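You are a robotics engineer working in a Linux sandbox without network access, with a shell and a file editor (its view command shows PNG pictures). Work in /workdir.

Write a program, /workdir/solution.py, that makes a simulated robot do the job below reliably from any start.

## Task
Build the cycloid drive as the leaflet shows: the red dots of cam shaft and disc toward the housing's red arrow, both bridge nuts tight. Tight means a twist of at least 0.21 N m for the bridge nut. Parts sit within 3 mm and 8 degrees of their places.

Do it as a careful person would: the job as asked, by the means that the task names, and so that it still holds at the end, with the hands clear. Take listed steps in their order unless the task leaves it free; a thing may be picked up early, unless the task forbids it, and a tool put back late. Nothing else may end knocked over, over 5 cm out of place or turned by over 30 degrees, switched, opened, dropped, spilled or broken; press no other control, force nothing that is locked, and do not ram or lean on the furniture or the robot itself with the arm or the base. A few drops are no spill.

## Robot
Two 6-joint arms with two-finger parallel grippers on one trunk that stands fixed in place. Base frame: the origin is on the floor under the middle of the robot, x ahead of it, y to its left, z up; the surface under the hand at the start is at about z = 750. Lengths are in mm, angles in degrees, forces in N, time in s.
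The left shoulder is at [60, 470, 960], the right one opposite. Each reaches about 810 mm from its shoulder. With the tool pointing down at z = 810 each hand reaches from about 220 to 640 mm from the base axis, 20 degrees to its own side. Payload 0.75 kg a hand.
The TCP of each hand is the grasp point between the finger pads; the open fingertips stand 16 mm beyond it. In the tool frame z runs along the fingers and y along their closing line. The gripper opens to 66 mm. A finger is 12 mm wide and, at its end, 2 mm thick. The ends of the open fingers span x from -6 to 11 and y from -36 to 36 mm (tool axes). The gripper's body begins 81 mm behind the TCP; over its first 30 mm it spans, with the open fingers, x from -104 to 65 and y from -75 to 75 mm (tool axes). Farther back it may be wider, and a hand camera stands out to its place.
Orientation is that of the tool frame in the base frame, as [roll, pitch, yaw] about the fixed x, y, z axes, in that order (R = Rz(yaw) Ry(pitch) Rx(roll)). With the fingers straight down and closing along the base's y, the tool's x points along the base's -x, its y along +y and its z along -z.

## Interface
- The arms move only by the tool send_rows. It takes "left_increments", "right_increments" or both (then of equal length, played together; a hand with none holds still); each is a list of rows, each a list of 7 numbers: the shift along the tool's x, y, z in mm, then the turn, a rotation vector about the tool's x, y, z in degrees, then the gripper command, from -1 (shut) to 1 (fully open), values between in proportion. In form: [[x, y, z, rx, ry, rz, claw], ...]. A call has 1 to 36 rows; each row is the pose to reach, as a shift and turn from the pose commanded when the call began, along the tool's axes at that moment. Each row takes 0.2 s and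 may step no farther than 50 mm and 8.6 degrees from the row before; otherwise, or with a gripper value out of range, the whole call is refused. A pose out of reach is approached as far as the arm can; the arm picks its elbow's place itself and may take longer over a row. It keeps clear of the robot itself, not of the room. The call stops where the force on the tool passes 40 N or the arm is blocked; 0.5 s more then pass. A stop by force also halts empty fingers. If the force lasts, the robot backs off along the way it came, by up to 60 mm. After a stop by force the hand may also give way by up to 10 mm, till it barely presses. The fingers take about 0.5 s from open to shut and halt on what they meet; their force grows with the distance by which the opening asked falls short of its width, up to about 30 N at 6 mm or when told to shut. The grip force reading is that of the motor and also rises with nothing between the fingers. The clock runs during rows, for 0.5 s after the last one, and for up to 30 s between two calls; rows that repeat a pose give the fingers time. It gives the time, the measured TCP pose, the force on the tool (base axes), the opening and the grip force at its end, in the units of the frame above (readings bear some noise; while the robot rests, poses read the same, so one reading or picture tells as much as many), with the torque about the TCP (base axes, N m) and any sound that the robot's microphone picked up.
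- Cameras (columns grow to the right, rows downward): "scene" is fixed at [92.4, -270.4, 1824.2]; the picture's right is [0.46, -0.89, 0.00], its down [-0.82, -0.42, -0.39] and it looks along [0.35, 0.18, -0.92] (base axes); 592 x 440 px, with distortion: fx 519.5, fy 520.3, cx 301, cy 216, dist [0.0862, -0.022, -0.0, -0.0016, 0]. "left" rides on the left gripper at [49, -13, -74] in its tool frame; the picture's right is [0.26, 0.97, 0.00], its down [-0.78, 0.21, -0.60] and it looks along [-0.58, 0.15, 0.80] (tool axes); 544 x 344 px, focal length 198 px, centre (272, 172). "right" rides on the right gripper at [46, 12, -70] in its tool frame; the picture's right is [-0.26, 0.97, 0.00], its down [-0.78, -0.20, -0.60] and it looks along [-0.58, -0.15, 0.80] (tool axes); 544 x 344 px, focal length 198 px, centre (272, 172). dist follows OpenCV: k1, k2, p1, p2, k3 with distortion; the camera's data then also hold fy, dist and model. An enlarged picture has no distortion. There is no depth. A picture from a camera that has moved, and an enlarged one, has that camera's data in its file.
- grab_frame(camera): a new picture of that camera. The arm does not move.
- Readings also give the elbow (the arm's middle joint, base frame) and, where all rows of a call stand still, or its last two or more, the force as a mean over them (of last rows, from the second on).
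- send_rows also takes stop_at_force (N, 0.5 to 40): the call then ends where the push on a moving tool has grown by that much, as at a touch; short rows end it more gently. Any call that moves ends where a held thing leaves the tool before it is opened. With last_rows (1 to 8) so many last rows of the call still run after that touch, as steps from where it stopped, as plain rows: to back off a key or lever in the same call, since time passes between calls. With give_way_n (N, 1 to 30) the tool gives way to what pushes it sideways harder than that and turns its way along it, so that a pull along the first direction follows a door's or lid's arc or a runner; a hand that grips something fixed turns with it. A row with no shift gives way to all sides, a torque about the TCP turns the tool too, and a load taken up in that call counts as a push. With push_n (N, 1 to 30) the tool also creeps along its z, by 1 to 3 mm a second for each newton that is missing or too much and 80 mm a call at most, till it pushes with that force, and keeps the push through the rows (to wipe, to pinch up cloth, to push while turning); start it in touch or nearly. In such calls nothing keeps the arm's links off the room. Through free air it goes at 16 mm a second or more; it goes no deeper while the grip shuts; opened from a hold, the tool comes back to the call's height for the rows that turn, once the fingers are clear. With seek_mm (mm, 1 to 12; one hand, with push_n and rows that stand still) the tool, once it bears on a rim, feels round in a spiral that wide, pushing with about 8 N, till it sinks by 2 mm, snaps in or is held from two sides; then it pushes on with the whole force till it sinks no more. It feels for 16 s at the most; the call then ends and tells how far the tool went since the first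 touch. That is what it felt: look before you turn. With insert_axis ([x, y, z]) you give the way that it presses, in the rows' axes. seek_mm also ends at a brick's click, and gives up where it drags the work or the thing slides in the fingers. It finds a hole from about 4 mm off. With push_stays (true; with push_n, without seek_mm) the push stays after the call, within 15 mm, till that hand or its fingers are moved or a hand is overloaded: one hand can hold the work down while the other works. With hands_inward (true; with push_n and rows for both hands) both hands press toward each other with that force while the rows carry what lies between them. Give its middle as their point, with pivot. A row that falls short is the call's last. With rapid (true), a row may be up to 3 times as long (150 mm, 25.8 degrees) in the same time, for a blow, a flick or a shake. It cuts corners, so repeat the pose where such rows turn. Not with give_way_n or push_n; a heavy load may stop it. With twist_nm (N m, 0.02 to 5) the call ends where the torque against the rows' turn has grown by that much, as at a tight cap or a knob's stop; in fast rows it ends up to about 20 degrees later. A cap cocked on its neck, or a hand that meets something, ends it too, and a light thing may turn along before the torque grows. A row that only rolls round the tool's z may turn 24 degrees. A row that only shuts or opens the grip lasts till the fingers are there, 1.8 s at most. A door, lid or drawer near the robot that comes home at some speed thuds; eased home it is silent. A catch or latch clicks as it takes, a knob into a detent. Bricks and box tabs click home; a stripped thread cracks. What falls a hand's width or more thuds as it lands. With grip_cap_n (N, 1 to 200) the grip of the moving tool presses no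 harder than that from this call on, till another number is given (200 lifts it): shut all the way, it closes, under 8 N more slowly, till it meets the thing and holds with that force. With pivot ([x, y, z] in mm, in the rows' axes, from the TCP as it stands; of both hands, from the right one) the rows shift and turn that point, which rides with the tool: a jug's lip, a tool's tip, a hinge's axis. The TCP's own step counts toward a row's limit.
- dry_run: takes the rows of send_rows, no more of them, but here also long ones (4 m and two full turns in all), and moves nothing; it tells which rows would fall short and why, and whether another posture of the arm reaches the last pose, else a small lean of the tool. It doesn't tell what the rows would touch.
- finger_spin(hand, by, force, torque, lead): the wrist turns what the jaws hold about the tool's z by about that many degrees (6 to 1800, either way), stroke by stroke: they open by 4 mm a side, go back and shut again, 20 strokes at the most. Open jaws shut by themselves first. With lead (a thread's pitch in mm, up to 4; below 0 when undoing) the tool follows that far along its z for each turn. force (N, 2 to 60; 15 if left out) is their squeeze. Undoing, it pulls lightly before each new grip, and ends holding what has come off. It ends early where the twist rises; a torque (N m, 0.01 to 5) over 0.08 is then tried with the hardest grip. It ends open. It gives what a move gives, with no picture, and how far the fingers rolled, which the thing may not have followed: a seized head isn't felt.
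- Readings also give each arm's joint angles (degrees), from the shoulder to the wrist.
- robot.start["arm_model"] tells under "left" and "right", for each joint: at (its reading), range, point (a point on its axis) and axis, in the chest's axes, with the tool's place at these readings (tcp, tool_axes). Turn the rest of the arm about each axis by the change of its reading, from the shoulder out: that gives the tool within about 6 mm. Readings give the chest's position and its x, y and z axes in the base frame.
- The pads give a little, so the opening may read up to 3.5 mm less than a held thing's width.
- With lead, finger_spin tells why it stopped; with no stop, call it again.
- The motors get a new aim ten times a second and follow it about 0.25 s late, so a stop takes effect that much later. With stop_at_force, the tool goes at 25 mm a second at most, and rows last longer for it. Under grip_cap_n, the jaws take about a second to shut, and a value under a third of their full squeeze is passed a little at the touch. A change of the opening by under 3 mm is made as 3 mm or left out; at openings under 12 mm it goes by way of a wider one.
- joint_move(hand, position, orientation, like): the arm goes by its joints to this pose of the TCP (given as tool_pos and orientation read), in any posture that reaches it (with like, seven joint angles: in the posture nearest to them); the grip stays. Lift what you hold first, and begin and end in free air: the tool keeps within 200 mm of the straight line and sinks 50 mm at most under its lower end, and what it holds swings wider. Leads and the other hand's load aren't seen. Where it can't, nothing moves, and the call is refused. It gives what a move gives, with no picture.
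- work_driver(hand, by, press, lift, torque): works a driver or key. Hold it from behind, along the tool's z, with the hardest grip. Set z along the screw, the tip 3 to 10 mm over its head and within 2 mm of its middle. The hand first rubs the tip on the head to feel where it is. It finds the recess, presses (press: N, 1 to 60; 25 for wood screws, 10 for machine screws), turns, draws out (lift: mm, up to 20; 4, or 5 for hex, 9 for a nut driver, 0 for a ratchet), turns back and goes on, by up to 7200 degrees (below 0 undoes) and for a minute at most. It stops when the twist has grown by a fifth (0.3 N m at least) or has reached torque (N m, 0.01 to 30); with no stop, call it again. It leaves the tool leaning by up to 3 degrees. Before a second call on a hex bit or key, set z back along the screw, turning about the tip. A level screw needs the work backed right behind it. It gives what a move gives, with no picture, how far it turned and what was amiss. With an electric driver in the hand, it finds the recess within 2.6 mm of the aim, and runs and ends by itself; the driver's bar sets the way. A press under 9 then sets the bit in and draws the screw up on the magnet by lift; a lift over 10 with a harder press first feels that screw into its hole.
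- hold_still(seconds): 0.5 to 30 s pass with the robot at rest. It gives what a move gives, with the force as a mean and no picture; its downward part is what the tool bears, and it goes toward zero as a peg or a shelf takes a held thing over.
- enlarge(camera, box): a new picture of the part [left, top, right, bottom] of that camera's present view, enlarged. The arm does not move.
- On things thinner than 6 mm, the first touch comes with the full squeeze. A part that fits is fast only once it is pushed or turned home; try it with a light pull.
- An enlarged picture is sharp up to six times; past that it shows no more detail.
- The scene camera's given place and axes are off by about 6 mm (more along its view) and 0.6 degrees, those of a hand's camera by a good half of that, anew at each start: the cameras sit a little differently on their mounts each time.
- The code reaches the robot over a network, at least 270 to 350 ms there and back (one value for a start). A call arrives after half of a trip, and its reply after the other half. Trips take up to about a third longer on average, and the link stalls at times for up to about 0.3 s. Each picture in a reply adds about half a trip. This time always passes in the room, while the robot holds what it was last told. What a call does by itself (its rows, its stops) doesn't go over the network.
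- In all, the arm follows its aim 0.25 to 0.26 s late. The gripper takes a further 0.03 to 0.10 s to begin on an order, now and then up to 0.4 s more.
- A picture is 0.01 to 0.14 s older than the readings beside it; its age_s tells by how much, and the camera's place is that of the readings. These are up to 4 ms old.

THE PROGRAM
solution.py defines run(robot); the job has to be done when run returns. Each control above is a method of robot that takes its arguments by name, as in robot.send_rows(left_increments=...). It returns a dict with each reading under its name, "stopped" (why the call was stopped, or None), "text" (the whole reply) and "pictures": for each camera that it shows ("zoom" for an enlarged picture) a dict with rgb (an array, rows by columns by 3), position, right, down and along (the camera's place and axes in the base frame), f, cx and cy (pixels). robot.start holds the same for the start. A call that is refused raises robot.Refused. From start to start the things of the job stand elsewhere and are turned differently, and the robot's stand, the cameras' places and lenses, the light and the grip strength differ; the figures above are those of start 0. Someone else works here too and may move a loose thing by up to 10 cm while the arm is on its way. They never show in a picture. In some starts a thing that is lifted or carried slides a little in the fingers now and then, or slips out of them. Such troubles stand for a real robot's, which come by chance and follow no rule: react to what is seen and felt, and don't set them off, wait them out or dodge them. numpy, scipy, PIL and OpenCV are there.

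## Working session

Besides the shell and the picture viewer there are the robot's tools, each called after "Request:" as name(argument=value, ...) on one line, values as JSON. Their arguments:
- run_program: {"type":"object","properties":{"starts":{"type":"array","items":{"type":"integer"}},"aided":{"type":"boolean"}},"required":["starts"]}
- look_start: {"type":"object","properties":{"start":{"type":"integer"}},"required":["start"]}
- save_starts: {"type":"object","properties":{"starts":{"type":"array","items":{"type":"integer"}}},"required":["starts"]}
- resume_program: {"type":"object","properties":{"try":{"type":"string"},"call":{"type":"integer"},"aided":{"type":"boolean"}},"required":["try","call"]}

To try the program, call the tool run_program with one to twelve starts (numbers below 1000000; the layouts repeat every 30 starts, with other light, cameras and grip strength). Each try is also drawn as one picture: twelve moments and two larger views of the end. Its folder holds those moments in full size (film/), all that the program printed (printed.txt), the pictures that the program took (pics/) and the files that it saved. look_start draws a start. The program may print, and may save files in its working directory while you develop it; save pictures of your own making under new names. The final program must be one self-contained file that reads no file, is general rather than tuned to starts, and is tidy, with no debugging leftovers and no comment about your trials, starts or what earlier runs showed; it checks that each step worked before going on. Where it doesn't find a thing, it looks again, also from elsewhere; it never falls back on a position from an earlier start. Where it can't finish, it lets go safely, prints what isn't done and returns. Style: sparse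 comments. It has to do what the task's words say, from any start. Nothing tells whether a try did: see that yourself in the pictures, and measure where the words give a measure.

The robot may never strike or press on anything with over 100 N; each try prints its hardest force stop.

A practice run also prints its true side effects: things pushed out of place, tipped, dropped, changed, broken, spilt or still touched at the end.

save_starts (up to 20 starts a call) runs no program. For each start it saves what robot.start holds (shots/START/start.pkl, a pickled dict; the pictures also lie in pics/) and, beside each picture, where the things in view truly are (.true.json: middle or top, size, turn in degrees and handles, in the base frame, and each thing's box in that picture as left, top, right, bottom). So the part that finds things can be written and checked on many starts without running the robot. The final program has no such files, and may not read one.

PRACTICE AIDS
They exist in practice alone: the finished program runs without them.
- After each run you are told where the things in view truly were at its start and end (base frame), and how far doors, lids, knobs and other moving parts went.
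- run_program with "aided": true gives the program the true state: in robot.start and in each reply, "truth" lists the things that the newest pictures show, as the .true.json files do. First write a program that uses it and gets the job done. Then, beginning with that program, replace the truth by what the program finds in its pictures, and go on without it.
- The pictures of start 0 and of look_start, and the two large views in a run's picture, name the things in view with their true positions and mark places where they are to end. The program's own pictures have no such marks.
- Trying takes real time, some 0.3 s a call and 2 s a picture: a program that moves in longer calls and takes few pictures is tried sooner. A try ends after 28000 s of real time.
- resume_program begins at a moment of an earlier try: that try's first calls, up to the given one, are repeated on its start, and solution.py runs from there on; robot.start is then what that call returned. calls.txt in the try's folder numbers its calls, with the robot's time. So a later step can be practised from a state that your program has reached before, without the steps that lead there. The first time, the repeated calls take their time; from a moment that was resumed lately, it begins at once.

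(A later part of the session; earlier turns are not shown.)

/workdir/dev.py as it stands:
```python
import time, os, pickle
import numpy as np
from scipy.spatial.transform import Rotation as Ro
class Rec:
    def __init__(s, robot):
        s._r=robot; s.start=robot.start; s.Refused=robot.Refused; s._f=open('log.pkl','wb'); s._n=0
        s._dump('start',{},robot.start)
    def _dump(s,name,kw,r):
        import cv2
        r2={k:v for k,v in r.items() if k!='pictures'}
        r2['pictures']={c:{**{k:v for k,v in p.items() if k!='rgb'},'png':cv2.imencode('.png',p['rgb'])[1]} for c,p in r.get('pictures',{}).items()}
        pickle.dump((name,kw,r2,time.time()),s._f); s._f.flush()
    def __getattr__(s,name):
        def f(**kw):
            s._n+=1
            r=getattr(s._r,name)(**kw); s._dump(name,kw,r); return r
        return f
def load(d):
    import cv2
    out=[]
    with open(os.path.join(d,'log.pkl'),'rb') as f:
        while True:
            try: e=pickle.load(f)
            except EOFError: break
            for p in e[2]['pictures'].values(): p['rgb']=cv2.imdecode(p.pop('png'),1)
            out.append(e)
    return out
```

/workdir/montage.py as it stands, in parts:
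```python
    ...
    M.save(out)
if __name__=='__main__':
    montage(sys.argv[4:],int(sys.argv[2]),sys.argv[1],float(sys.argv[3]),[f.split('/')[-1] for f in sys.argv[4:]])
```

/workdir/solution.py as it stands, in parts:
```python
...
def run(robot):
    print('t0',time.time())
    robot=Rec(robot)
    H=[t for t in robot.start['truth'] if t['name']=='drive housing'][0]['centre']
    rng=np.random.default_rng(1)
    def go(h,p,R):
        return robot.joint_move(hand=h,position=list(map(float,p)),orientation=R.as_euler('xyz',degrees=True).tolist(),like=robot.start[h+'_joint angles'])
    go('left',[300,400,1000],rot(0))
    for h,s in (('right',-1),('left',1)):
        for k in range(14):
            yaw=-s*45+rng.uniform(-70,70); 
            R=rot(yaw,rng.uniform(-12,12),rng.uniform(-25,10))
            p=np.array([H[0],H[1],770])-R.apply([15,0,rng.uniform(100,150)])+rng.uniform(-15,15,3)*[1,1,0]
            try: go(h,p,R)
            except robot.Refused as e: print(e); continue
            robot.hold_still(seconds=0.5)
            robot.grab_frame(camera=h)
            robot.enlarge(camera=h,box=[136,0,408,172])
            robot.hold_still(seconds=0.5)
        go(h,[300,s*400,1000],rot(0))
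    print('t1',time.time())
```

View /workdir/v/a.png

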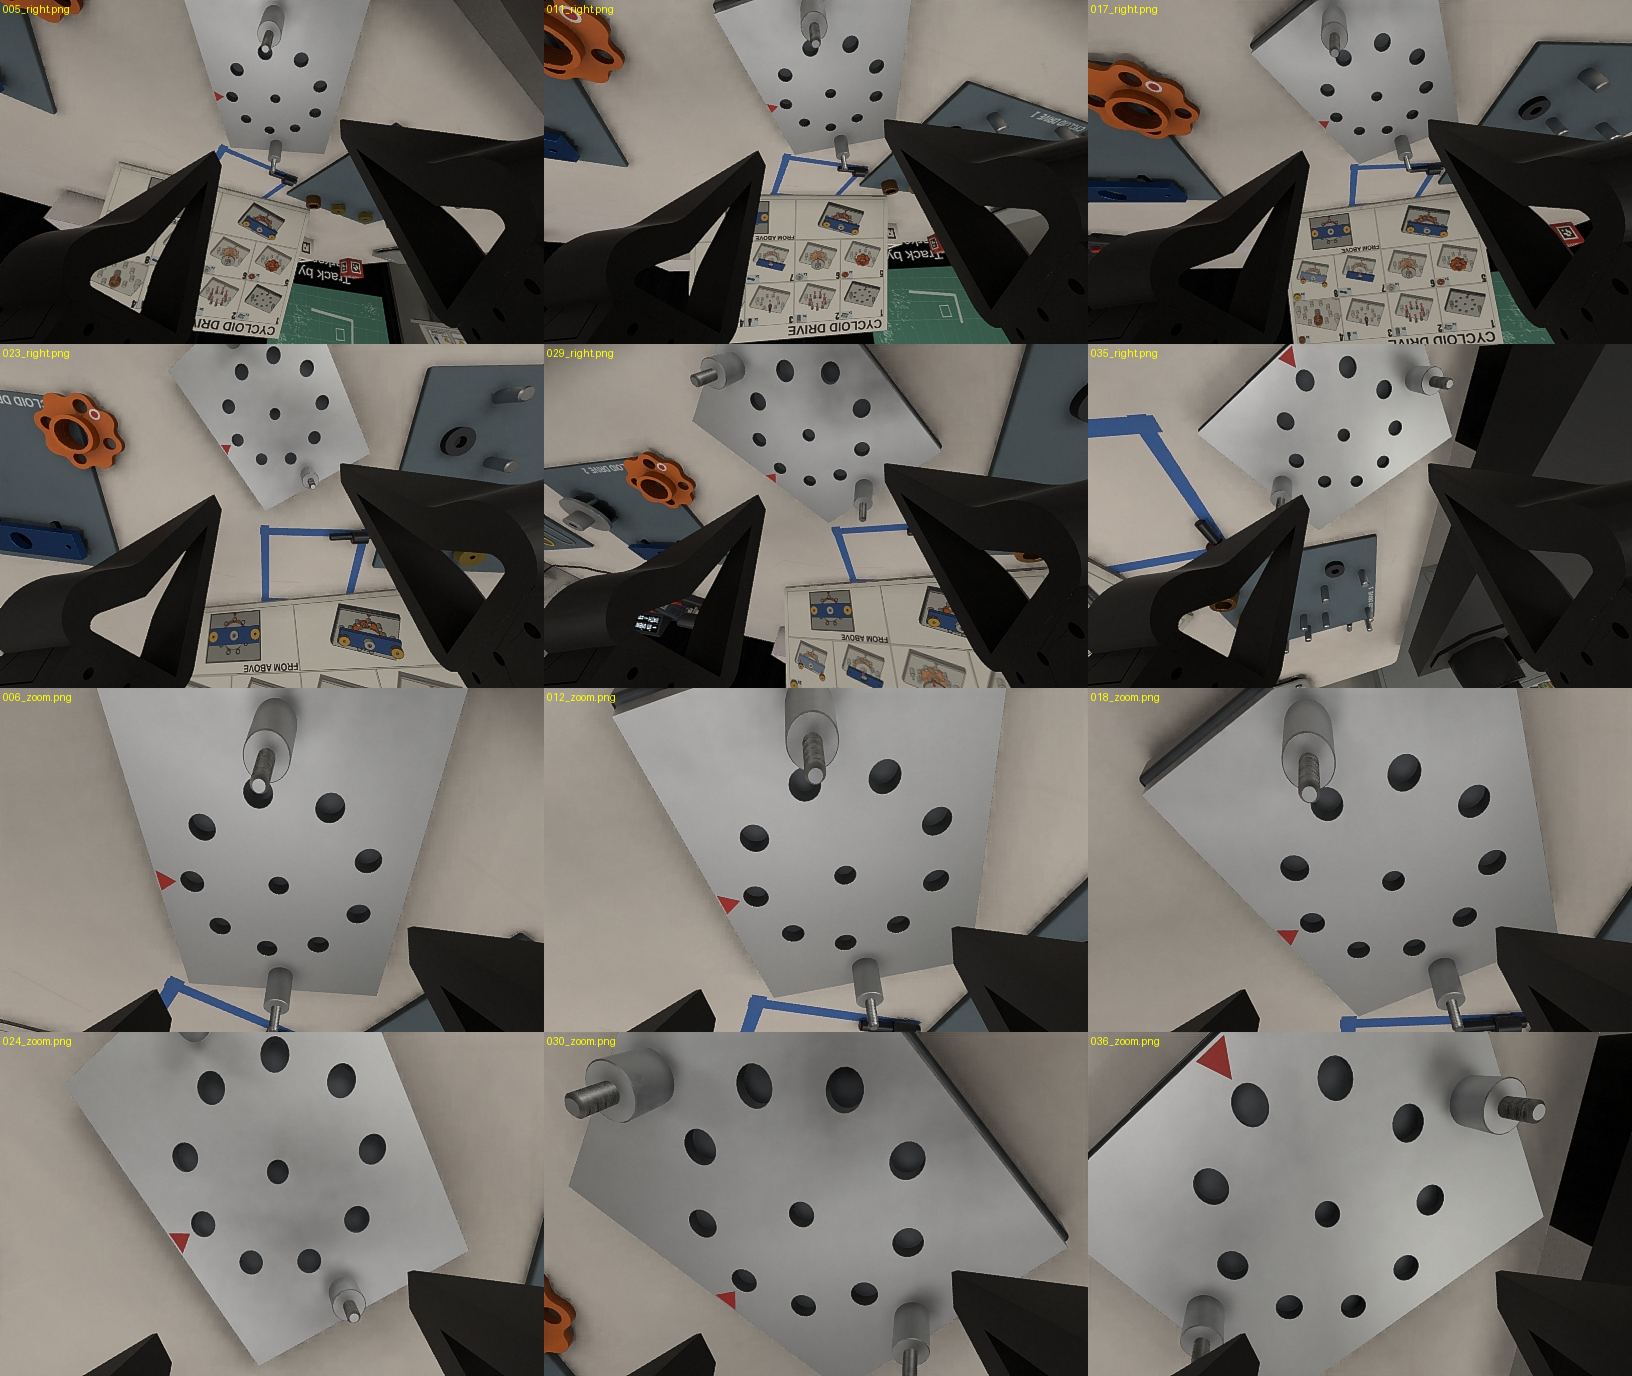

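```bash
cd /workdir; cat > an1.py <<'E'
from dev import *
import cv2, sys
from scipy.optimize import least_squares
from scipy.ndimage import map_coordinates, gaussian_filter
def camR(p): 
    M=np.array([p['right'],p['down'],p['along']]).T
    U,_,V=np.linalg.svd(M); return U@V
def blobs(rgb):
    g=rgb.astype(np.float32).mean(2)
    bg=cv2.morphologyEx(cv2.GaussianBlur(g,(0,0),1),cv2.MORPH_CLOSE,cv2.getStructuringElement(cv2.MORPH_ELLIPSE,(55,55)))
    m=(g<0.6*bg).astype(np.uint8)
    cs,_=cv2.findContours(m,cv2.RETR_EXTERNAL,cv2.CHAIN_APPROX_NONE)
    out=[]
    for c in cs:
        if len(c)<12: continue
        e=cv2.fitEllipse(c); a=cv2.contourArea(c)
        if abs(a/(np.pi*e[1][0]*e[1][1]/4+1e-9)-1)<0.06 and e[1][0]>0.35*e[1][1]: out.append(e)
    return out
def circle(c,r,n=32):
    a=np.arange(n)*2*np.pi/n
    return np.c_[c[0]+r*np.cos(a),c[1]+r*np.sin(a),np.full(n,c[2])]
def proj(P,R,t,p):
    q=(P-t)@R
    return np.c_[p['f']*q[:,0]/q[:,2]+p['cx']-.5,p['f']*q[:,1]/q[:,2]+p['cy']-.5]
def edges(g,uv,nr,w,pol):
    s=np.arange(-w,w+.01,.25)
    X=uv[:,None,:]+s[None,:,None]*nr[:,None,:]
    v=map_coordinates(g,[X[...,1],X[...,0]],order=1,mode='nearest')
    d=(v[:,4:]-v[:,:-4])*pol; s=s[2:-2]
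    k=np.clip(d.argmax(1),3,len(s)-4); i=np.arange(len(k))
    W=np.stack([np.maximum(d[i,k+j]-0.5*d[i,k],0) for j in range(-3,4)],1)
    off=s[k]+(W*np.arange(-3,4)*.25).sum(1)/(W.sum(1)+1e-9)
    ok=(uv[:,0]>w)&(uv[:,1]>w)&(uv[:,0]<g.shape[1]-w)&(uv[:,1]<g.shape[0]-w)&(d[i,k]>6)
    return uv+off[:,None]*nr,ok
RR=45.
def holes(yaw): 
    a=np.radians(yaw-90+40*np.arange(9)); return np.r_[np.c_[RR*np.cos(a),RR*np.sin(a),np.zeros(9)],[[0,0,0]]]
def solve(p,H,yaw,zt=770):
    R=camR(p); t=np.array(p['position'])-[H[0],H[1],zt]
    B=blobs(p['rgb']); 
    if len(B)<6: return
    uv=np.array([b[0] for b in B])
    d=np.c_[(uv[:,0]-p['cx'])/p['f'],(uv[:,1]-p['cy'])/p['f'],np.ones(len(uv))]@R.T
    W=t+d*(-t[2]/d[:,2])[:,None]
    M=holes(yaw); best=None
    for i in range(len(W)):
        for j in range(10):
            for sc in (.9,1,1.1):
                s=W[i]-M[j]*sc
                if np.linalg.norm(s)>35: continue
                D=np.linalg.norm(W[None]-(M*sc+s)[:,None],axis=2)
                c=np.exp(-D.min(1)**2/50).sum()
                if best is None or c>best[0]: best=(c,D)
    D=best[1]; m=D.min(1)<9; idx=D.argmin(1)
    if m.sum()<6: return
    def un(x): return Ro.from_rotvec(x[:3]).as_matrix()@R,t+x[3:6]
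    x=least_squares(lambda x:(proj(M[m],*un(x),p)-uv[idx[m]]).ravel(),np.zeros(6),loss='soft_l1').x
    g=gaussian_filter(p['rgb'].astype(float).mean(2),.6)
    x=np.r_[x,6.2,5.2]
    def pts(x): return np.concatenate([circle(M[j],x[6] if j<9 else x[7]) for j in range(10)])
    for it in range(3):
        q=proj(pts(x),*un(x),p).reshape(10,32,2); tg=np.roll(q,-1,1)-np.roll(q,1,1); nr=np.stack([tg[...,1],-tg[...,0]],-1); nr/=np.linalg.norm(nr,axis=-1,keepdims=True)
        nr*=np.sign(((q-q.mean(1,keepdims=True))*nr).sum(-1))[...,None]
        q=q.reshape(-1,2); nr=nr.reshape(-1,2)
        e,ok=edges(g,q,nr,3,1)
        s=least_squares(lambda x:((proj(pts(x),*un(x),p)-e)*nr).sum(1)[ok],x,loss='cauchy',f_scale=.3); x=s.x
    return un(x),x[6:],np.median(abs(s.fun)),m.sum()
if __name__=='__main__':
    data={}
    for d in sys.argv[1:]:
        L=load(d); h=[t for t in L[0][2]['truth'] if t['name']=='drive housing'][0]
        print(d,h)
        rows=[]
        for i,(n,kw,r,_) in enumerate(L):
            if n=='enlarge':
                p=r['pictures']['zoom']; s=solve(p,h['centre'],h['yaw'])
                if s is None: print('fail'); continue
                (R,t),rad,res,n=s; t=t+[h['centre'][0],h['centre'][1],770]
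                dr=Ro.from_matrix(R@camR(p).T).as_rotvec(degrees=True)
                hand=kw['camera']; q=L[i+1][2][hand+'_joint angles']
                print(hand,np.round(t-p['position'],1),dr.round(2),rad.round(2),round(res,2),n,q)
                rows.append(dict(hand=hand,R=R,t=t,R0=camR(p),t0=np.array(p['position']),q=np.array(q),r=L[i+1][2],r0=L[i-2][2]))
        data[d]=(L[0][2],rows)
    pickle.dump(data,open('cal.pkl','wb'))
E
python3 an1.py runs/006_start*
```

```text
runs/006_start0 {'name': 'drive housing', 'centre': [417.0, -135.0, 786.0], 'size': [170.0, 132.0, 71.0], 'yaw': 105.0, 'tilt': 0, 'foot_top_z': [750.0, 821.0]}
right [-12.5  -3.   -1.3] [0.62 0.08 1.26] [6.15 5.15] 0.09 10 [52.3, 13.4, 0.0, 107.5, -17.9, 43.4, 16.8]
right [-13.4  -1.4  -2. ] [ 0.67 -0.21  1.28] [6.17 5.17] 0.1 10 [47.2, 12.1, 0.0, 111.8, -12.4, 35.6, 23.4]
right [-13.9   1.4  -1.1] [ 0.82 -0.28  1.28] [6.18 5.16] 0.1 10 [48.4, 15.3, 0.0, 107.8, -14.0, 40.5, 40.1]
right [-10.4   2.4   3.3] [ 1.14 -0.26  0.76] [6.2  5.22] 0.07 10 [39.3, 46.5, 0.0, 47.3, 3.9, 95.3, 25.0]
right [-11.7   6.9   0.7] [ 1.11 -0.14  1.09] [6.21 5.2 ] 0.09 10 [49.9, 42.6, 0.0, 65.0, -12.4, 79.7, 54.7]
right [ 0.2 -8.8  1.6] [0.47 0.12 0.92] [6.22 5.21] 0.09 10 [39.3, 41.1, 0.0, 64.8, 10.5, 84.0, -66.0]
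right [-7.9 -5.   2.9] [0.91 0.08 0.83] [6.21 5.21] 0.08 10 [41.4, 43.0, 0.0, 57.7, 4.3, 86.4, -17.2]
right [-4.8 -7.2  2.8] [0.47 0.3  0.97] [6.22 5.22] 0.09 10 [46.0, 34.6, 0.0, 77.6, -5.3, 69.1, -41.6]
right [-4.7 -7.   3.1] [0.4  0.41 0.95] [6.2  5.22] 0.08 10 [50.7, 29.3, 0.0, 84.7, -11.2, 66.5, -39.8]
right [-7.8 -7.6 -0.5] [ 0.46 -0.07  1.12] [6.21 5.19] 0.11 10 [43.9, 22.0, 0.0, 99.9, 1.6, 43.1, -33.1]
right [-10.5   4.6   2.9] [ 1.17 -0.67  0.86] [6.22 5.2 ] 0.08 10 [37.6, 37.0, 0.0, 69.1, 4.6, 79.4, 40.0]
right [-3.1 -6.9  3.2] [0.3  0.38 0.94] [6.22 5.22] 0.08 10 [52.3, 30.8, 0.0, 80.2, -10.0, 69.1, -48.0]
right [-2.5 -7.4  3. ] [0.59 0.3  0.85] [6.21 5.2 ] 0.08 10 [41.9, 45.8, 0.0, 56.5, 3.5, 89.5, -49.8]
right [-14.    5.6  -1.7] [ 0.79 -0.27  1.35] [6.18 5.17] 0.11 10 [52.3, 18.3, 0.0, 107.8, -27.1, 41.5, 70.6]
runs/006_start1 {'name': 'drive housing', 'centre': [319.0, -23.0, 786.0], 'size': [170.0, 132.0, 71.0], 'yaw': 32.0, 'tilt': 0, 'foot_top_z': [750.0, 821.0]}
right [-1.2 -4.1 -5.3] [-0.41  0.11 -0.51] [6.2  5.18] 0.1 9 [71.7, 22.5, 0.0, 93.8, -22.1, 54.2, 36.7]
right [-1.6 -3.6 -5.8] [-0.46  0.12 -0.56] [6.2  5.17] 0.09 9 [68.2, 19.3, 0.0, 101.0, -21.1, 44.7, 48.5]
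right [-2.8 -2.6 -5.9] [-0.56  0.2  -0.52] [6.21 5.2 ] 0.09 9 [68.5, 22.8, 0.0, 95.9, -19.8, 50.2, 62.2]
right [-3.3 -3.  -2.7] [-0.32  0.41  0.2 ] [6.23 5.22] 0.09 10 [54.2, 52.5, 0.0, 36.3, 6.2, 99.3, 40.5]
right [-4.5 -1.2 -4.2] [-0.56  0.44 -0.13] [6.24 5.23] 0.09 10 [64.7, 52.5, 0.0, 44.3, -10.3, 92.2, 67.2]
right [ 3.8 -3.8 -4.7] [0.19 0.48 0.07] [6.24 5.23] 0.09 10 [55.1, 44.9, 0.0, 57.5, 12.0, 84.1, -49.8]
right [-0.4 -5.  -3.2] [-0.04  0.32  0.1 ] [6.24 5.24] 0.09 10 [56.7, 49.1, 0.0, 46.4, 5.8, 90.2, -1.5]
right [ 2.2 -3.9 -3.6] [-0.05  0.37 -0.11] [6.24 5.25] 0.09 10 [62.4, 41.5, 0.0, 65.4, -5.0, 75.8, -26.0]
right [ 2.4 -3.9 -3.1] [-0.05  0.37 -0.17] [6.23 5.23] 0.09 10 [67.3, 38.4, 0.0, 69.0, -10.4, 75.9, -25.1]
right [ 1.2 -4.5 -5. ] [-0.15  0.19 -0.29] [6.23 5.22] 0.1 10 [63.1, 27.3, 0.0, 91.2, -6.1, 47.1, -9.4]
right [-3.6 -1.  -3. ] [-0.34  0.48  0.05] [6.24 5.23] 0.08 10 [54.0, 39.8, 0.0, 64.3, 5.3, 80.0, 56.5]
right [ 2.7 -3.9 -3.6] [-0.03  0.37 -0.13] [6.23 5.24] 0.08 10 [68.2, 39.9, 0.0, 62.8, -10.0, 79.3, -33.2]
right [ 2.7 -4.4 -4. ] [0.07 0.42 0.06] [6.24 5.24] 0.09 10 [57.1, 52.0, 0.0, 44.8, 6.1, 93.4, -34.3]
right [-3.2 -1.2 -6.4] [-0.65  0.18 -0.67] [6.22 5.19] 0.11 9 [71.6, 26.9, 0.0, 94.0, -28.0, 53.8, 87.1]
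left [-9.8  3.1 -0.7] [-2.36 -0.75 -1.51] [6.24 5.24] 0.09 10 [58.1, 48.6, 0.0, 47.5, 5.3, 83.3, -4.1]
left [-9.7  3.6 -1.6] [-2.1  -0.96 -1.61] [6.22 5.21] 0.09 10 [61.7, 27.5, 0.0, 83.5, 3.4, 53.6, -7.0]
left [-8.   4.  -0.8] [-2.43 -0.53 -1.49] [6.25 5.25] 0.08 10 [59.9, 55.2, 0.0, 37.9, 5.9, 89.6, -18.8]
left [-13.6   8.5   3.9] [ 0.65  1.3  -1.79] [6.22 5.26] 0.08 10 [60.0, 63.8, 0.0, 16.1, -175.0, -104.5, -170.0]
left [-6.3  4.5 -1.4] [-1.93 -0.91 -1.57] [6.23 5.19] 0.11 10 [61.6, 31.2, 0.0, 83.7, 4.7, 50.9, -41.0]
left [-12.2  -2.2   0.7] [-2.39 -1.28 -1.49] [6.24 5.25] 0.08 10 [56.4, 42.6, 0.0, 57.5, 5.8, 76.9, 48.4]
left [-4.5  5.2 -2.1] [-1.93 -1.24 -1.27] [6.21 5.21] 0.1 10 [56.0, 35.4, 0.0, 78.3, 15.1, 57.4, -55.3]
left [-15.1  -4.   -0. ] [-1.99 -0.22 -2.26] [6.2  5.17] 0.09 10 [72.3, 35.1, 0.0, 71.4, -18.8, 67.6, 70.8]
left [-5.   5.1 -2.5] [-1.99 -1.31 -1.15] [6.21 5.19] 0.09 10 [53.9, 35.2, 0.0, 76.7, 18.8, 61.9, -51.4]
left [-11.6  -6.1   2. ] [-2.3  -1.01 -1.68] [6.23 5.24] 0.09 10 [61.5, 42.6, 0.0, 57.6, -0.3, 78.0, 82.8]
left [-13.2   0.3  -0.7] [-2.11 -0.05 -2.15] [6.2  5.21] 0.09 10 [70.5, 42.8, 0.0, 54.6, -13.7, 82.2, 27.7]
left [-5.8  5.9 -3.3] [-1.79 -1.66 -0.91] [6.22 5.19] 0.1 10 [50.3, 36.3, 0.0, 78.3, 26.2, 55.7, -48.0]
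left [-11.9   0.4   0.1] [-2.45 -1.05 -1.54] [6.25 5.27] 0.09 10 [58.6, 45.7, 0.0, 53.9, 5.2, 75.6, 27.5]
runs/006_start2 {'name': 'drive housing', 'centre': [388.0, -171.0, 786.0], 'size': [170.0, 132.0, 71.0], 'yaw': 52.0, 'tilt': 0, 'foot_top_z': [750.0, 821.0]}
right [-11.3   3.1  -4.6] [ 0.34 -1.45  4.12] [6.09 5.06] 0.13 10 [52.5, 5.5, 0.0, 117.9, -19.7, 41.0, 18.9]
right [-11.4   3.8  -3.8] [ 0.26 -1.99  3.96] [6.1  5.07] 0.12 10 [46.7, 4.4, 0.0, 121.9, -12.8, 33.0, 23.6]
right [-11.9   5.4  -4. ] [ 0.48 -1.74  4.08] [6.1  5.07] 0.12 10 [48.1, 7.8, 0.0, 118.7, -15.1, 37.0, 41.3]
right [-9.9  5.2 -3.7] [ 1.3  -1.93  3.25] [6.18 5.16] 0.08 10 [38.1, 34.9, 0.0, 68.3, 3.8, 86.0, 23.4]
right [-10.6   8.2  -4.8] [ 1.13 -0.96  3.89] [6.17 5.15] 0.14 10 [49.6, 33.2, 0.0, 81.6, -12.7, 72.6, 56.4]
right [-3.9 -2.2 -3.5] [ 1.17 -2.13  3.17] [6.18 5.16] 0.1 10 [38.1, 31.6, 0.0, 81.1, 10.7, 77.1, -68.4]
right [-8.4  0.9 -3.7] [ 1.22 -1.85  3.34] [6.18 5.18] 0.09 10 [40.4, 32.6, 0.0, 76.2, 4.2, 78.2, -18.5]
right [-6.6 -0.6 -2.8] [ 0.82 -1.5   3.76] [6.19 5.2 ] 0.09 10 [45.4, 26.1, 0.0, 91.6, -5.4, 63.4, -41.7]
right [-6.8  0.1 -2.8] [ 0.69 -1.17  3.92] [6.15 5.17] 0.08 10 [50.6, 21.0, 0.0, 97.8, -11.7, 61.6, -38.7]
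right [-7.8 -0.7 -3.6] [ 0.3  -2.4   3.56] [6.17 5.14] 0.13 10 [43.0, 14.6, 0.0, 111.0, 2.3, 39.3, -34.3]
right [-9.4  6.1 -3.4] [ 1.21 -2.22  3.36] [6.19 5.16] 0.07 10 [36.5, 28.2, 0.0, 84.4, 4.3, 72.9, 38.5]
right [-5.8  0.1 -2.4] [ 0.68 -1.18  3.86] [6.17 5.18] 0.08 9 [52.3, 22.2, 0.0, 94.0, -10.5, 63.8, -46.7]
right [-5.4 -1.3 -3.3] [ 1.28 -1.64  3.36] [6.18 5.17] 0.09 10 [40.9, 35.4, 0.0, 75.2, 3.6, 81.0, -51.2]
right [-13.3   8.4  -3.7] [ 0.38 -1.03  4.37] [6.11 5.06] 0.14 10 [52.6, 10.9, 0.0, 118.8, -29.7, 38.2, 74.2]
```

```bash
cd /workdir; cat > an2.py <<'E'
from an1 import *
np.set_printoptions(precision=2,suppress=True,linewidth=160)
data=pickle.load(open('cal.pkl','rb'))
J=[0,1,3,4,5,6]
def fk(am,q):
    R=np.eye(3); t=np.zeros(3); P=[];A=[]
    for j in J:
        p=np.array(am['point'][j]); a=np.array(am['axis'][j]); a=a/np.linalg.norm(a)
        P.append(R@p+t); A.append(R@a)
        Q=Ro.from_rotvec(a*np.radians(q[j]-am['at'][j])).as_matrix()
        t=R@(p-Q@p)+t; R=R@Q
    return np.array(P)+[0,0,960],np.array(A),R@np.array(am['tcp'])+t+[0,0,960],R@np.array(am['tool_axes']).T
def torques(P,A,tcp):
    ms=[(0.79,(P[1]+P[2])/2*0.6+P[2]*0.4,1),(0.32,(P[2]+P[3])/2,2),(0.41,(P[3]+P[4])/2,3),(0.9,P[4]+(tcp-P[4])*.4,5)]
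    return np.array([sum(A[j]@np.cross((c-P[j])/1000,[0,0,-9.8*m]) for m,c,l in ms if l>=j) for j in range(6)])
for d,(st,rows) in data.items():
  for hand in ('right','left'):
    rs=[r for r in rows if r['hand']==hand]
    if not rs: continue
    am=st['arm_model'][hand]; H=np.array([t for t in st['truth'] if t['name']=='drive housing'][0]['centre']); H[2]=770
    for r in rs:
        r['P'],r['A'],tcp,Rt=fk(am,r['q']); r['tau']=torques(r['P'],r['A'],tcp)
        Rt=Ro.from_euler('xyz',r['r'][hand+'_orientation'],degrees=True).as_matrix()
        r['dfk']=tcp-r['r'][hand+'_tool_pos']; r['c']=Rt.T@(r['t0']-r['r'][hand+'_tool_pos']); r['cR']=Rt.T@r['R0']
    print(d,hand,'fk diff',np.abs([r['dfk'] for r in rs]).max(0),'cam',np.mean([r['c'] for r in rs],0),np.std([r['c'] for r in rs],0),np.mean([r['cR'] for r in rs],0).T.round(4).tolist())
    def res(x,flex):
        out=[]
        for r in rs:
            dq=np.radians(x[:6]+flex*x[17:23]*r['tau'])
            R=r['R0']@Ro.from_rotvec(x[6:9],degrees=True).as_matrix(); t=r['t0']+r['R0']@x[9:12]
            for j in range(5,-1,-1):
                Q=Ro.from_rotvec(r['A'][j]*dq[j]).as_matrix(); R=Q@R; t=Q@(t-r['P'][j])+r['P'][j]
            Y=Ro.from_euler('z',x[15],degrees=True).as_matrix()
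            tm=H+x[12:15]+Y@(r['t']-H)*(1+x[16]/100)
            out.append(np.r_[t-tm,Ro.from_matrix(R@(Y@r['R']).T).as_rotvec(degrees=True)*3])
        return np.r_[np.ravel(out),x[:6]*.05,x[6:9]*.1,x[9:12]*.05,x[12:14]*.5,x[14]*.02,x[15]*.5,x[17:23]*.1]
    for flex in (0,1):
        s=least_squares(res,np.zeros(23),args=(flex,)); e=s.fun[:6*len(rs)].reshape(-1,6)/[1,1,1,3,3,3]
        print(' off',s.x[:6],'mount',s.x[6:12],'H',s.x[12:17],'k',s.x[17:],'rms',e.std(0))
    if hand=='left': print(np.c_[e,[r['tau'] for r in rs]])
E
python3 an2.py
```

```text
runs/006_start0 right fk diff [0.54 0.42 0.54] cam [ 46.12  11.75 -70.49] [0.38 0.18 0.23] [[-0.2558, 0.9667, 0.0013], [-0.7762, -0.2046, -0.5963], [-0.5762, -0.1535, 0.8027]]
 off [ 0.3  -0.02 -0.05 -0.04 -0.6  -1.13] mount [  0.17   0.57   0.4    1.08  -3.72 -12.12] H [ 0.92  0.78  5.31  0.51 -0.03] k [0. 0. 0. 0. 0. 0.] rms [0.16 0.2  0.19 0.05 0.03 0.02]
 off [ 0.31 -0.19 -0.92 -0.06 -0.61 -1.2 ] mount [  0.15   0.56   0.41   1.04  -4.14 -11.24] H [ 0.45  0.33  5.39  0.56 -0.36] k [-0.    0.    0.29  0.63  0.07 -0.01] rms [0.15 0.14 0.19 0.03 0.05 0.02]
runs/006_start1 right fk diff [0.55 0.34 0.73] cam [ 48.87  12.7  -74.02] [0.18 0.25 0.21] [[-0.254, 0.9672, -0.0007], [-0.7763, -0.2043, -0.5964], [-0.5769, -0.1509, 0.8027]]
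 off [-0.17  0.23 -0.56  0.51  0.85 -0.31] mount [-0.28 -0.35  0.08 -2.54 -2.15 -3.78] H [-0.22 -0.33  6.59 -0.2   0.15] k [0. 0. 0. 0. 0. 0.] rms [0.11 0.13 0.12 0.03 0.03 0.01]
 off [-0.17  0.23 -0.22  0.51  0.88 -0.26] mount [-0.28 -0.33  0.06 -2.56 -2.18 -3.81] H [-0.15 -0.21  6.52 -0.21  0.19] k [-0.    0.   -0.11 -0.01  0.19 -0.02] rms [0.09 0.12 0.12 0.03 0.03 0.01]
runs/006_start1 left fk diff [0.5  0.6  0.81] cam [ 47.99 -12.77 -74.19] [0.21 0.27 0.21] [[0.2584, 0.966, -0.0006], [-0.7756, 0.2071, -0.5963], [-0.5759, 0.1545, 0.8028]]
 off [ 0.6  -0.45  0.13  0.26 -1.82 -1.86] mount [ 0.03 -0.46 -0.18 -0.86 -3.31 -6.37] H [ 1.76 -3.16  7.37 -0.86 -0.98] k [0. 0. 0. 0. 0. 0.] rms [0.23 0.27 0.38 0.06 0.06 0.03]
 off [ 0.58 -1.06  0.49  0.29 -1.81 -2.32] mount [-0.04 -0.23 -0.55 -1.28 -4.21 -5.21] H [ 1.44 -2.56  6.77 -0.87 -1.15] k [ 0.    0.05 -0.03  0.77 -0.18 -0.01] rms [0.24 0.31 0.31 0.04 0.08 0.03]
[[ 0.31 -0.19  0.08  0.    0.05 -0.01  0.    9.61  3.95 -0.06  0.01  0.  ]
 [-0.33  0.12  0.14 -0.06 -0.08  0.04  0.    7.98  3.89 -0.03  0.19  0.  ]
 [ 0.42 -0.49 -0.09  0.09  0.09 -0.01  0.    9.92  3.93 -0.07 -0.03  0.  ]
 [-0.09 -0.26  0.06 -0.05  0.03 -0.06  0.   10.17  3.85 -0.06  0.05 -0.  ]
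 [ 0.33  0.22 -0.31  0.03 -0.01  0.03  0.    8.18  3.77 -0.04  0.17 -0.  ]
 [ 0.05 -0.19  0.47 -0.04 -0.04  0.04  0.    9.22  3.94 -0.07  0.04  0.  ]
 [ 0.08 -0.04  0.04  0.03 -0.    0.01  0.    8.5   3.75 -0.14  0.1   0.  ]
 [-0.07  0.4  -0.76  0.05 -0.02  0.06  0.    8.62  3.88  0.2   0.06 -0.  ]
 [-0.16  0.44  0.22  0.01 -0.03  0.    0.    8.51  3.77 -0.19  0.06  0.  ]
 [-0.43 -0.21 -0.04 -0.01 -0.15  0.01  0.    9.21  3.92  0.    0.02  0.  ]
 [ 0.24  0.34 -0.27  0.06  0.14  0.01  0.    9.23  3.94  0.16  0.   -0.  ]
 [-0.06 -0.25  0.44 -0.03 -0.13 -0.01  0.    8.57  3.75 -0.23  0.08  0.  ]
 [ 0.09 -0.54 -0.    0.02 -0.02  0.04  0.    9.45  3.97 -0.06  0.06  0.  ]]
runs/006_start2 right fk diff [0.64 0.53 0.62] cam [ 48.71  13.16 -74.05] [0.3  0.15 0.18] [[-0.255, 0.9669, 0.0011], [-0.776, -0.204, -0.5968], [-0.5769, -0.1531, 0.8024]]
 off [ 0.99 -0.14  0.41 -0.79 -2.37 -2.73] mount [ 0.12  0.44 -0.25  3.36 -3.53 -4.91] H [ 2.42  2.04  3.91  0.96 -0.61] k [0. 0. 0. 0. 0. 0.] rms [0.24 0.22 0.23 0.03 0.05 0.04]
 off [ 1.01 -0.6   0.17 -0.82 -2.3  -2.43] mount [ 0.1   0.68 -0.54  2.97 -4.05 -4.06] H [ 1.8   1.46  4.31  1.04 -0.83] k [ 0.    0.03  0.12  0.86  0.34 -0.02] rms [0.25 0.2  0.2  0.05 0.06 0.02]
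```

```bash
cd /workdir; python3 - <<'E'
import pickle,numpy as np,cv2
from scipy.spatial.transform import Rotation as Ro
np.set_printoptions(precision=2,suppress=True,linewidth=160)
from PIL import Image
rows=[]
for h in ('left','right'):
    acc=[];crops=[]
    for i in range(30):
        d=pickle.load(open(f'shots/{i}/start.pkl','rb')); p=d['pictures'][h]
        Rt=Ro.from_euler('xyz',d[h+'_orientation'],degrees=True).as_matrix()
        R=np.array([p['right'],p['down'],p['along']]).T
        if i<10: print(h,i,Rt.T@(p['position']-d[h+'_tool_pos']),(Rt.T@R).T.round(3).ravel().tolist(),p['f'],p['cx'],p['cy'])
        acc.append(p['rgb'].astype(float))
        crops.append(cv2.resize(p['rgb'][110:190,170:380],None,fx=2,fy=2))
    m=np.mean(acc,0); rows.append(np.clip(255*(m/200)**.7,0,255).astype(np.uint8))
Image.fromarray(cv2.resize(np.hstack(rows),None,fx=1.5,fy=1.5)).save('v/a.png')
E
```

```text
left 0 [ 47.94 -12.98 -75.04] [0.257, 0.966, 0.001, -0.775, 0.207, -0.597, -0.577, 0.152, 0.802] 197.8 272.0 172.0
left 1 [ 47.99 -12.99 -74.59] [0.259, 0.966, -0.001, -0.776, 0.208, -0.596, -0.576, 0.155, 0.803] 197.8 272.0 172.0
left 2 [ 49.14 -12.96 -74.75] [0.257, 0.966, 0.001, -0.774, 0.207, -0.598, -0.578, 0.153, 0.801] 197.8 272.0 172.0
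left 3 [ 48.74 -13.15 -74.69] [0.257, 0.966, 0.001, -0.775, 0.207, -0.597, -0.577, 0.153, 0.802] 197.8 272.0 172.0
left 4 [ 48.3  -12.54 -74.92] [0.258, 0.966, -0.001, -0.774, 0.206, -0.599, -0.579, 0.155, 0.801] 197.8 272.0 172.0
left 5 [ 47.87 -12.8  -74.97] [0.256, 0.967, -0.001, -0.775, 0.204, -0.597, -0.577, 0.153, 0.802] 197.8 272.0 172.0
left 6 [ 48.41 -12.85 -74.94] [0.256, 0.967, -0.001, -0.774, 0.205, -0.599, -0.579, 0.154, 0.801] 197.8 272.0 172.0
left 7 [ 48.44 -12.78 -75.03] [0.256, 0.967, -0.001, -0.775, 0.205, -0.597, -0.577, 0.153, 0.802] 197.8 272.0 172.0
left 8 [ 48.7  -13.12 -74.87] [0.256, 0.967, -0.0, -0.776, 0.205, -0.596, -0.576, 0.153, 0.803] 197.8 272.0 172.0
left 9 [ 48.57 -12.88 -74.85] [0.256, 0.967, -0.0, -0.775, 0.205, -0.598, -0.578, 0.154, 0.801] 197.8 272.0 172.0
right 0 [ 45.38  11.69 -70.85] [-0.256, 0.967, 0.002, -0.776, -0.204, -0.597, -0.577, -0.155, 0.802] 197.8 272.0 172.0
right 1 [ 48.69  12.12 -74.06] [-0.253, 0.967, -0.0, -0.777, -0.204, -0.596, -0.577, -0.151, 0.803] 197.8 272.0 172.0
right 2 [ 49.2   13.27 -73.94] [-0.256, 0.967, 0.0, -0.775, -0.205, -0.598, -0.578, -0.153, 0.802] 197.8 272.0 172.0
right 3 [ 49.2   12.63 -74.36] [-0.256, 0.967, 0.0, -0.776, -0.205, -0.596, -0.577, -0.153, 0.803] 197.8 272.0 172.0
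right 4 [ 47.75  12.81 -74.35] [-0.254, 0.967, -0.002, -0.775, -0.205, -0.597, -0.578, -0.151, 0.802] 197.8 272.0 172.0
right 5 [ 47.97  12.7  -74.08] [-0.255, 0.967, -0.0, -0.775, -0.205, -0.597, -0.578, -0.153, 0.802] 197.8 272.0 172.0
right 6 [ 48.08  12.74 -74.04] [-0.256, 0.967, -0.001, -0.774, -0.206, -0.599, -0.579, -0.152, 0.801] 197.8 272.0 172.0
right 7 [ 48.02  12.48 -73.84] [-0.257, 0.967, -0.0, -0.775, -0.206, -0.597, -0.577, -0.153, 0.802] 197.8 272.0 172.0
right 8 [ 49.21  12.81 -74.  ] [-0.255, 0.967, 0.0, -0.776, -0.204, -0.596, -0.576, -0.152, 0.803] 197.8 272.0 172.0
right 9 [ 48.93  12.13 -74.17] [-0.256, 0.967, -0.002, -0.776, -0.206, -0.597, -0.577, -0.151, 0.803] 197.8 272.0 172.0
```

View /workdir/v/a.png

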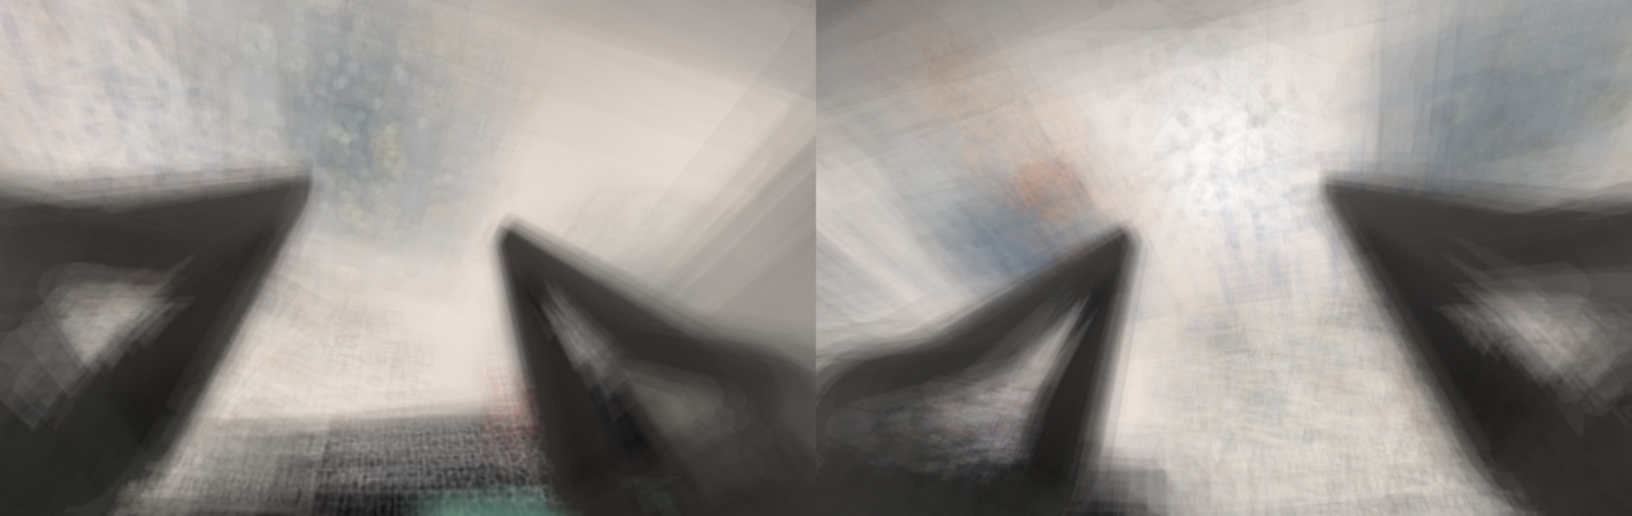

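```bash
cd /workdir; cat > kin.py <<'E'
import numpy as np
from scipy.spatial.transform import Rotation as Ro
L1,L2,L3=305.94,300.0,199.8
def Rz(a):
    c,s=np.cos(a),np.sin(a); return np.array([[c,-s,0],[s,c,0],[0,0,1.]])
def Ry(a):
    c,s=np.cos(a),np.sin(a); return np.array([[c,0,s],[0,1.,0],[-s,0,c]])
def Rx(a):
    c,s=np.cos(a),np.sin(a); return np.array([[1.,0,0],[0,c,-s],[0,s,c]])
SH={'left':np.array([60,470,960.]),'right':np.array([60,-470,960.])}
def fk(h,q):
    A=Rz(q[0]); U=A@Ry(q[1]); F=U@Ry(q[2]); R=F@Rz(q[3])@Ry(q[4])@Rz(q[5])
    return SH[h]+L1*U[:,2]+L2*F[:,2]+L3*R[:,2],R
def ik(h,p,R):
    w=p-L3*R[:,2]-SH[h]; r=np.hypot(w[0],w[1]); d=np.hypot(r,w[2])
    c=(d*d-L1*L1-L2*L2)/(2*L1*L2)
    if abs(c)>1: return None
    b2=np.arccos(c); b1=np.arctan2(r,w[2])-np.arctan2(L2*np.sin(b2),L1+L2*c); az=np.arctan2(w[1],w[0])
    M=(Rz(az)@Ry(b1+b2)).T@R
    return np.array([az,b1,b2,np.arctan2(M[1,2],M[0,2]),np.arccos(np.clip(M[2,2],-1,1)),np.arctan2(M[2,1],-M[2,0])])
def ok(q): 
    if q is None: return False
    d=np.degrees(q); return d[1]<79 and 15<d[2]<160 and abs(d[3])<150 and 10<d[4]<120 and abs(d[5])<168
def down(yaw,tilt=0): return Rz(np.radians(yaw))@Ry(np.pi-np.radians(tilt))
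def pose(r,h): return np.array(r[h+'_tool_pos']),Ro.from_euler('xyz',r[h+'_orientation'],degrees=True).as_matrix()
class Arm:
    def __init__(s,robot,h):
        s.robot=robot; s.h=h; s.r=robot.start; s.g=1; s.p,s.R=pose(s.r,h)
    def jm(s,p,R):
        q=np.degrees(ik(s.h,p,R)); sg=1 if s.h=='right' else -1
        s.r=s.robot.joint_move(hand=s.h,position=list(map(float,p)),orientation=Ro.from_matrix(R).as_euler('xyz',degrees=True).tolist(),like=s.r[s.h+'_joint angles'])
        s.p,s.R=np.array(p,float),R
    def rows(s,poses,g=None,**kw):
        if g is not None: s.g=g
        for i in range(0,len(poses),36):
            rows=[[*map(float,s.R.T@(p-s.p)),*map(float,Ro.from_matrix(s.R.T@R).as_rotvec(degrees=True)),s.g] for p,R in poses[i:i+36]]
            s.r=s.robot.send_rows(**{s.h+'_increments':rows},**kw); s.p,s.R=poses[i:i+36][-1]
            if s.r['stopped']: print('STOP',s.r['stopped'])
        return s.r
    def goq(s,q,hold=1):
        q0=ik(s.h,s.p,s.R); n=1
        while True:
            P=[fk(s.h,q0+(q-q0)*k/n) for k in range(n+1)]
            if all(np.linalg.norm(a[0]-b[0])<45 and Ro.from_matrix(a[1].T@b[1]).magnitude()<.145 for a,b in zip(P,P[1:])): break
            n+=1
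        return s.rows(P[1:]+P[-1:]*hold)
    def go(s,p,R,hold=1): return s.goq(ik(s.h,p,R),hold)
E
python3 - <<'E'
from kin import *
import json,pickle
for i in range(30):
    t=[t for c in ('scene','right','left') for t in json.load(open(f'shots/{i}/pics/000_{c}.true.json'))['things'] if t['name']=='drive housing'][0]
    c=np.array(t['centre'][:2]); u=np.array([np.cos(np.radians(t['yaw'])),np.sin(np.radians(t['yaw']))])
    print(i,[int(np.linalg.norm(c-SH[h][:2])) for h in SH],[[int(np.linalg.norm(c+s*68*u-SH[h][:2])) for h in SH] for s in (1,-1)], end=' |  ' if i%2==0 else '\n')
d=pickle.load(open('shots/0/start.pkl','rb'))
for h in SH: print(np.degrees(ik(h,*pose(d,h))),d[h+'_joint angles'])
E
cat > solution.py <<'E'
import sys; sys.path.insert(0,'/workdir')
from dev import *
from kin import *
def run(robot):
    robot=Rec(robot); log=[]
    rng=np.random.default_rng(0)
    for h,s in (('right',-1),('left',1)):
        a=Arm(robot,h); p=np.array([400,s*130,880.]); R=down(-s*45)
        a.jm(p,R); q0=ik(h,p,R)
        def rec(tag): log.append((h,tag,a.r['time_s'],ik(h,a.p,a.R),ik(h,*pose(a.r,h)),a.r[h+'_joint angles'],a.r[h+'_ft_force']))
        rec('jm')
        sg=np.array([1,-1,1,1,-1,1])
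        for v in [.25,.5,.75,1,1.25,1.5,2,2.5,3,2.75,2.5,2.25,2,1.75,1.5,1.25,1,.5,0,-1,-1,-1,-1,-1,2,2,2,2,1,1,1,-3,-2,-2,3,2,2]:
            a.goq(q0+np.radians(v)*sg,hold=1); rec(v)
        for k in range(10):
            q=q0+np.radians(rng.uniform(-1,1,6)*[10,8,10,20,15,60]); 
            if fk(h,q)[0][2]<860: q[1]-=.2
            a.goq(q,hold=1); rec('rnd')
        a.go(np.array([350,s*400,950.]),down(0))
    pickle.dump(log,open('fr.pkl','wb'))
E
(for i in $(seq 1 12); do sleep 15; top -b -n1 | head -16; done > top.txt 2>&1 &)
```

```text
0 [702, 489] [[637, 525], [768, 461]] |  1 [556, 516] [[555, 577], [566, 457]]
2 [720, 443] [[694, 510], [751, 376]] |  3 [627, 615] [[687, 576], [569, 659]]
4 [569, 567] [[616, 602], [527, 539]] |  5 [565, 575] [[560, 517], [579, 636]]
6 [696, 564] [[744, 511], [652, 620]] |  7 [687, 434] [[653, 398], [726, 477]]
8 [718, 529] [[729, 595], [714, 462]] |  9 [733, 538] [[681, 585], [788, 495]]
10 [640, 463] [[643, 403], [644, 525]] |  11 [611, 484] [[672, 429], [552, 542]]
12 [674, 456] [[671, 522], [683, 391]] |  13 [673, 449] [[741, 419], [606, 487]]
14 [657, 527] [[717, 549], [599, 513]] |  15 [663, 496] [[678, 428], [655, 563]]
16 [663, 504] [[642, 572], [691, 436]] |  17 [616, 502] [[679, 454], [554, 554]]
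18 [656, 517] [[679, 575], [640, 461]] |  19 [574, 544] [[548, 612], [606, 476]]
20 [673, 409] [[634, 476], [716, 342]] |  21 [587, 466] [[640, 400], [539, 533]]
22 [559, 489] [[502, 500], [618, 487]] |  23 [595, 571] [[618, 503], [579, 639]]
24 [635, 470] [[683, 497], [590, 450]] |  25 [569, 575] [[561, 518], [585, 635]]
26 [587, 570] [[629, 612], [549, 534]] |  27 [643, 438] [[674, 482], [619, 401]]
28 [572, 481] [[627, 416], [521, 547]] |  29 [639, 495] [[691, 524], [591, 475]]
[-51.67205466  26.39968758  71.17715123  -0.09628163  83.26628674
 -51.45691996] [51.7, 15.2, 0.0, 82.3, 0.1, 83.3, 51.4]
[ 5.32404976e+01  3.38775105e+01  6.45994354e+01 -2.15595815e-02
  8.23830145e+01  5.30404613e+01] [53.2, 22.7, 0.0, 75.7, 0.0, 82.5, 53.0]
```

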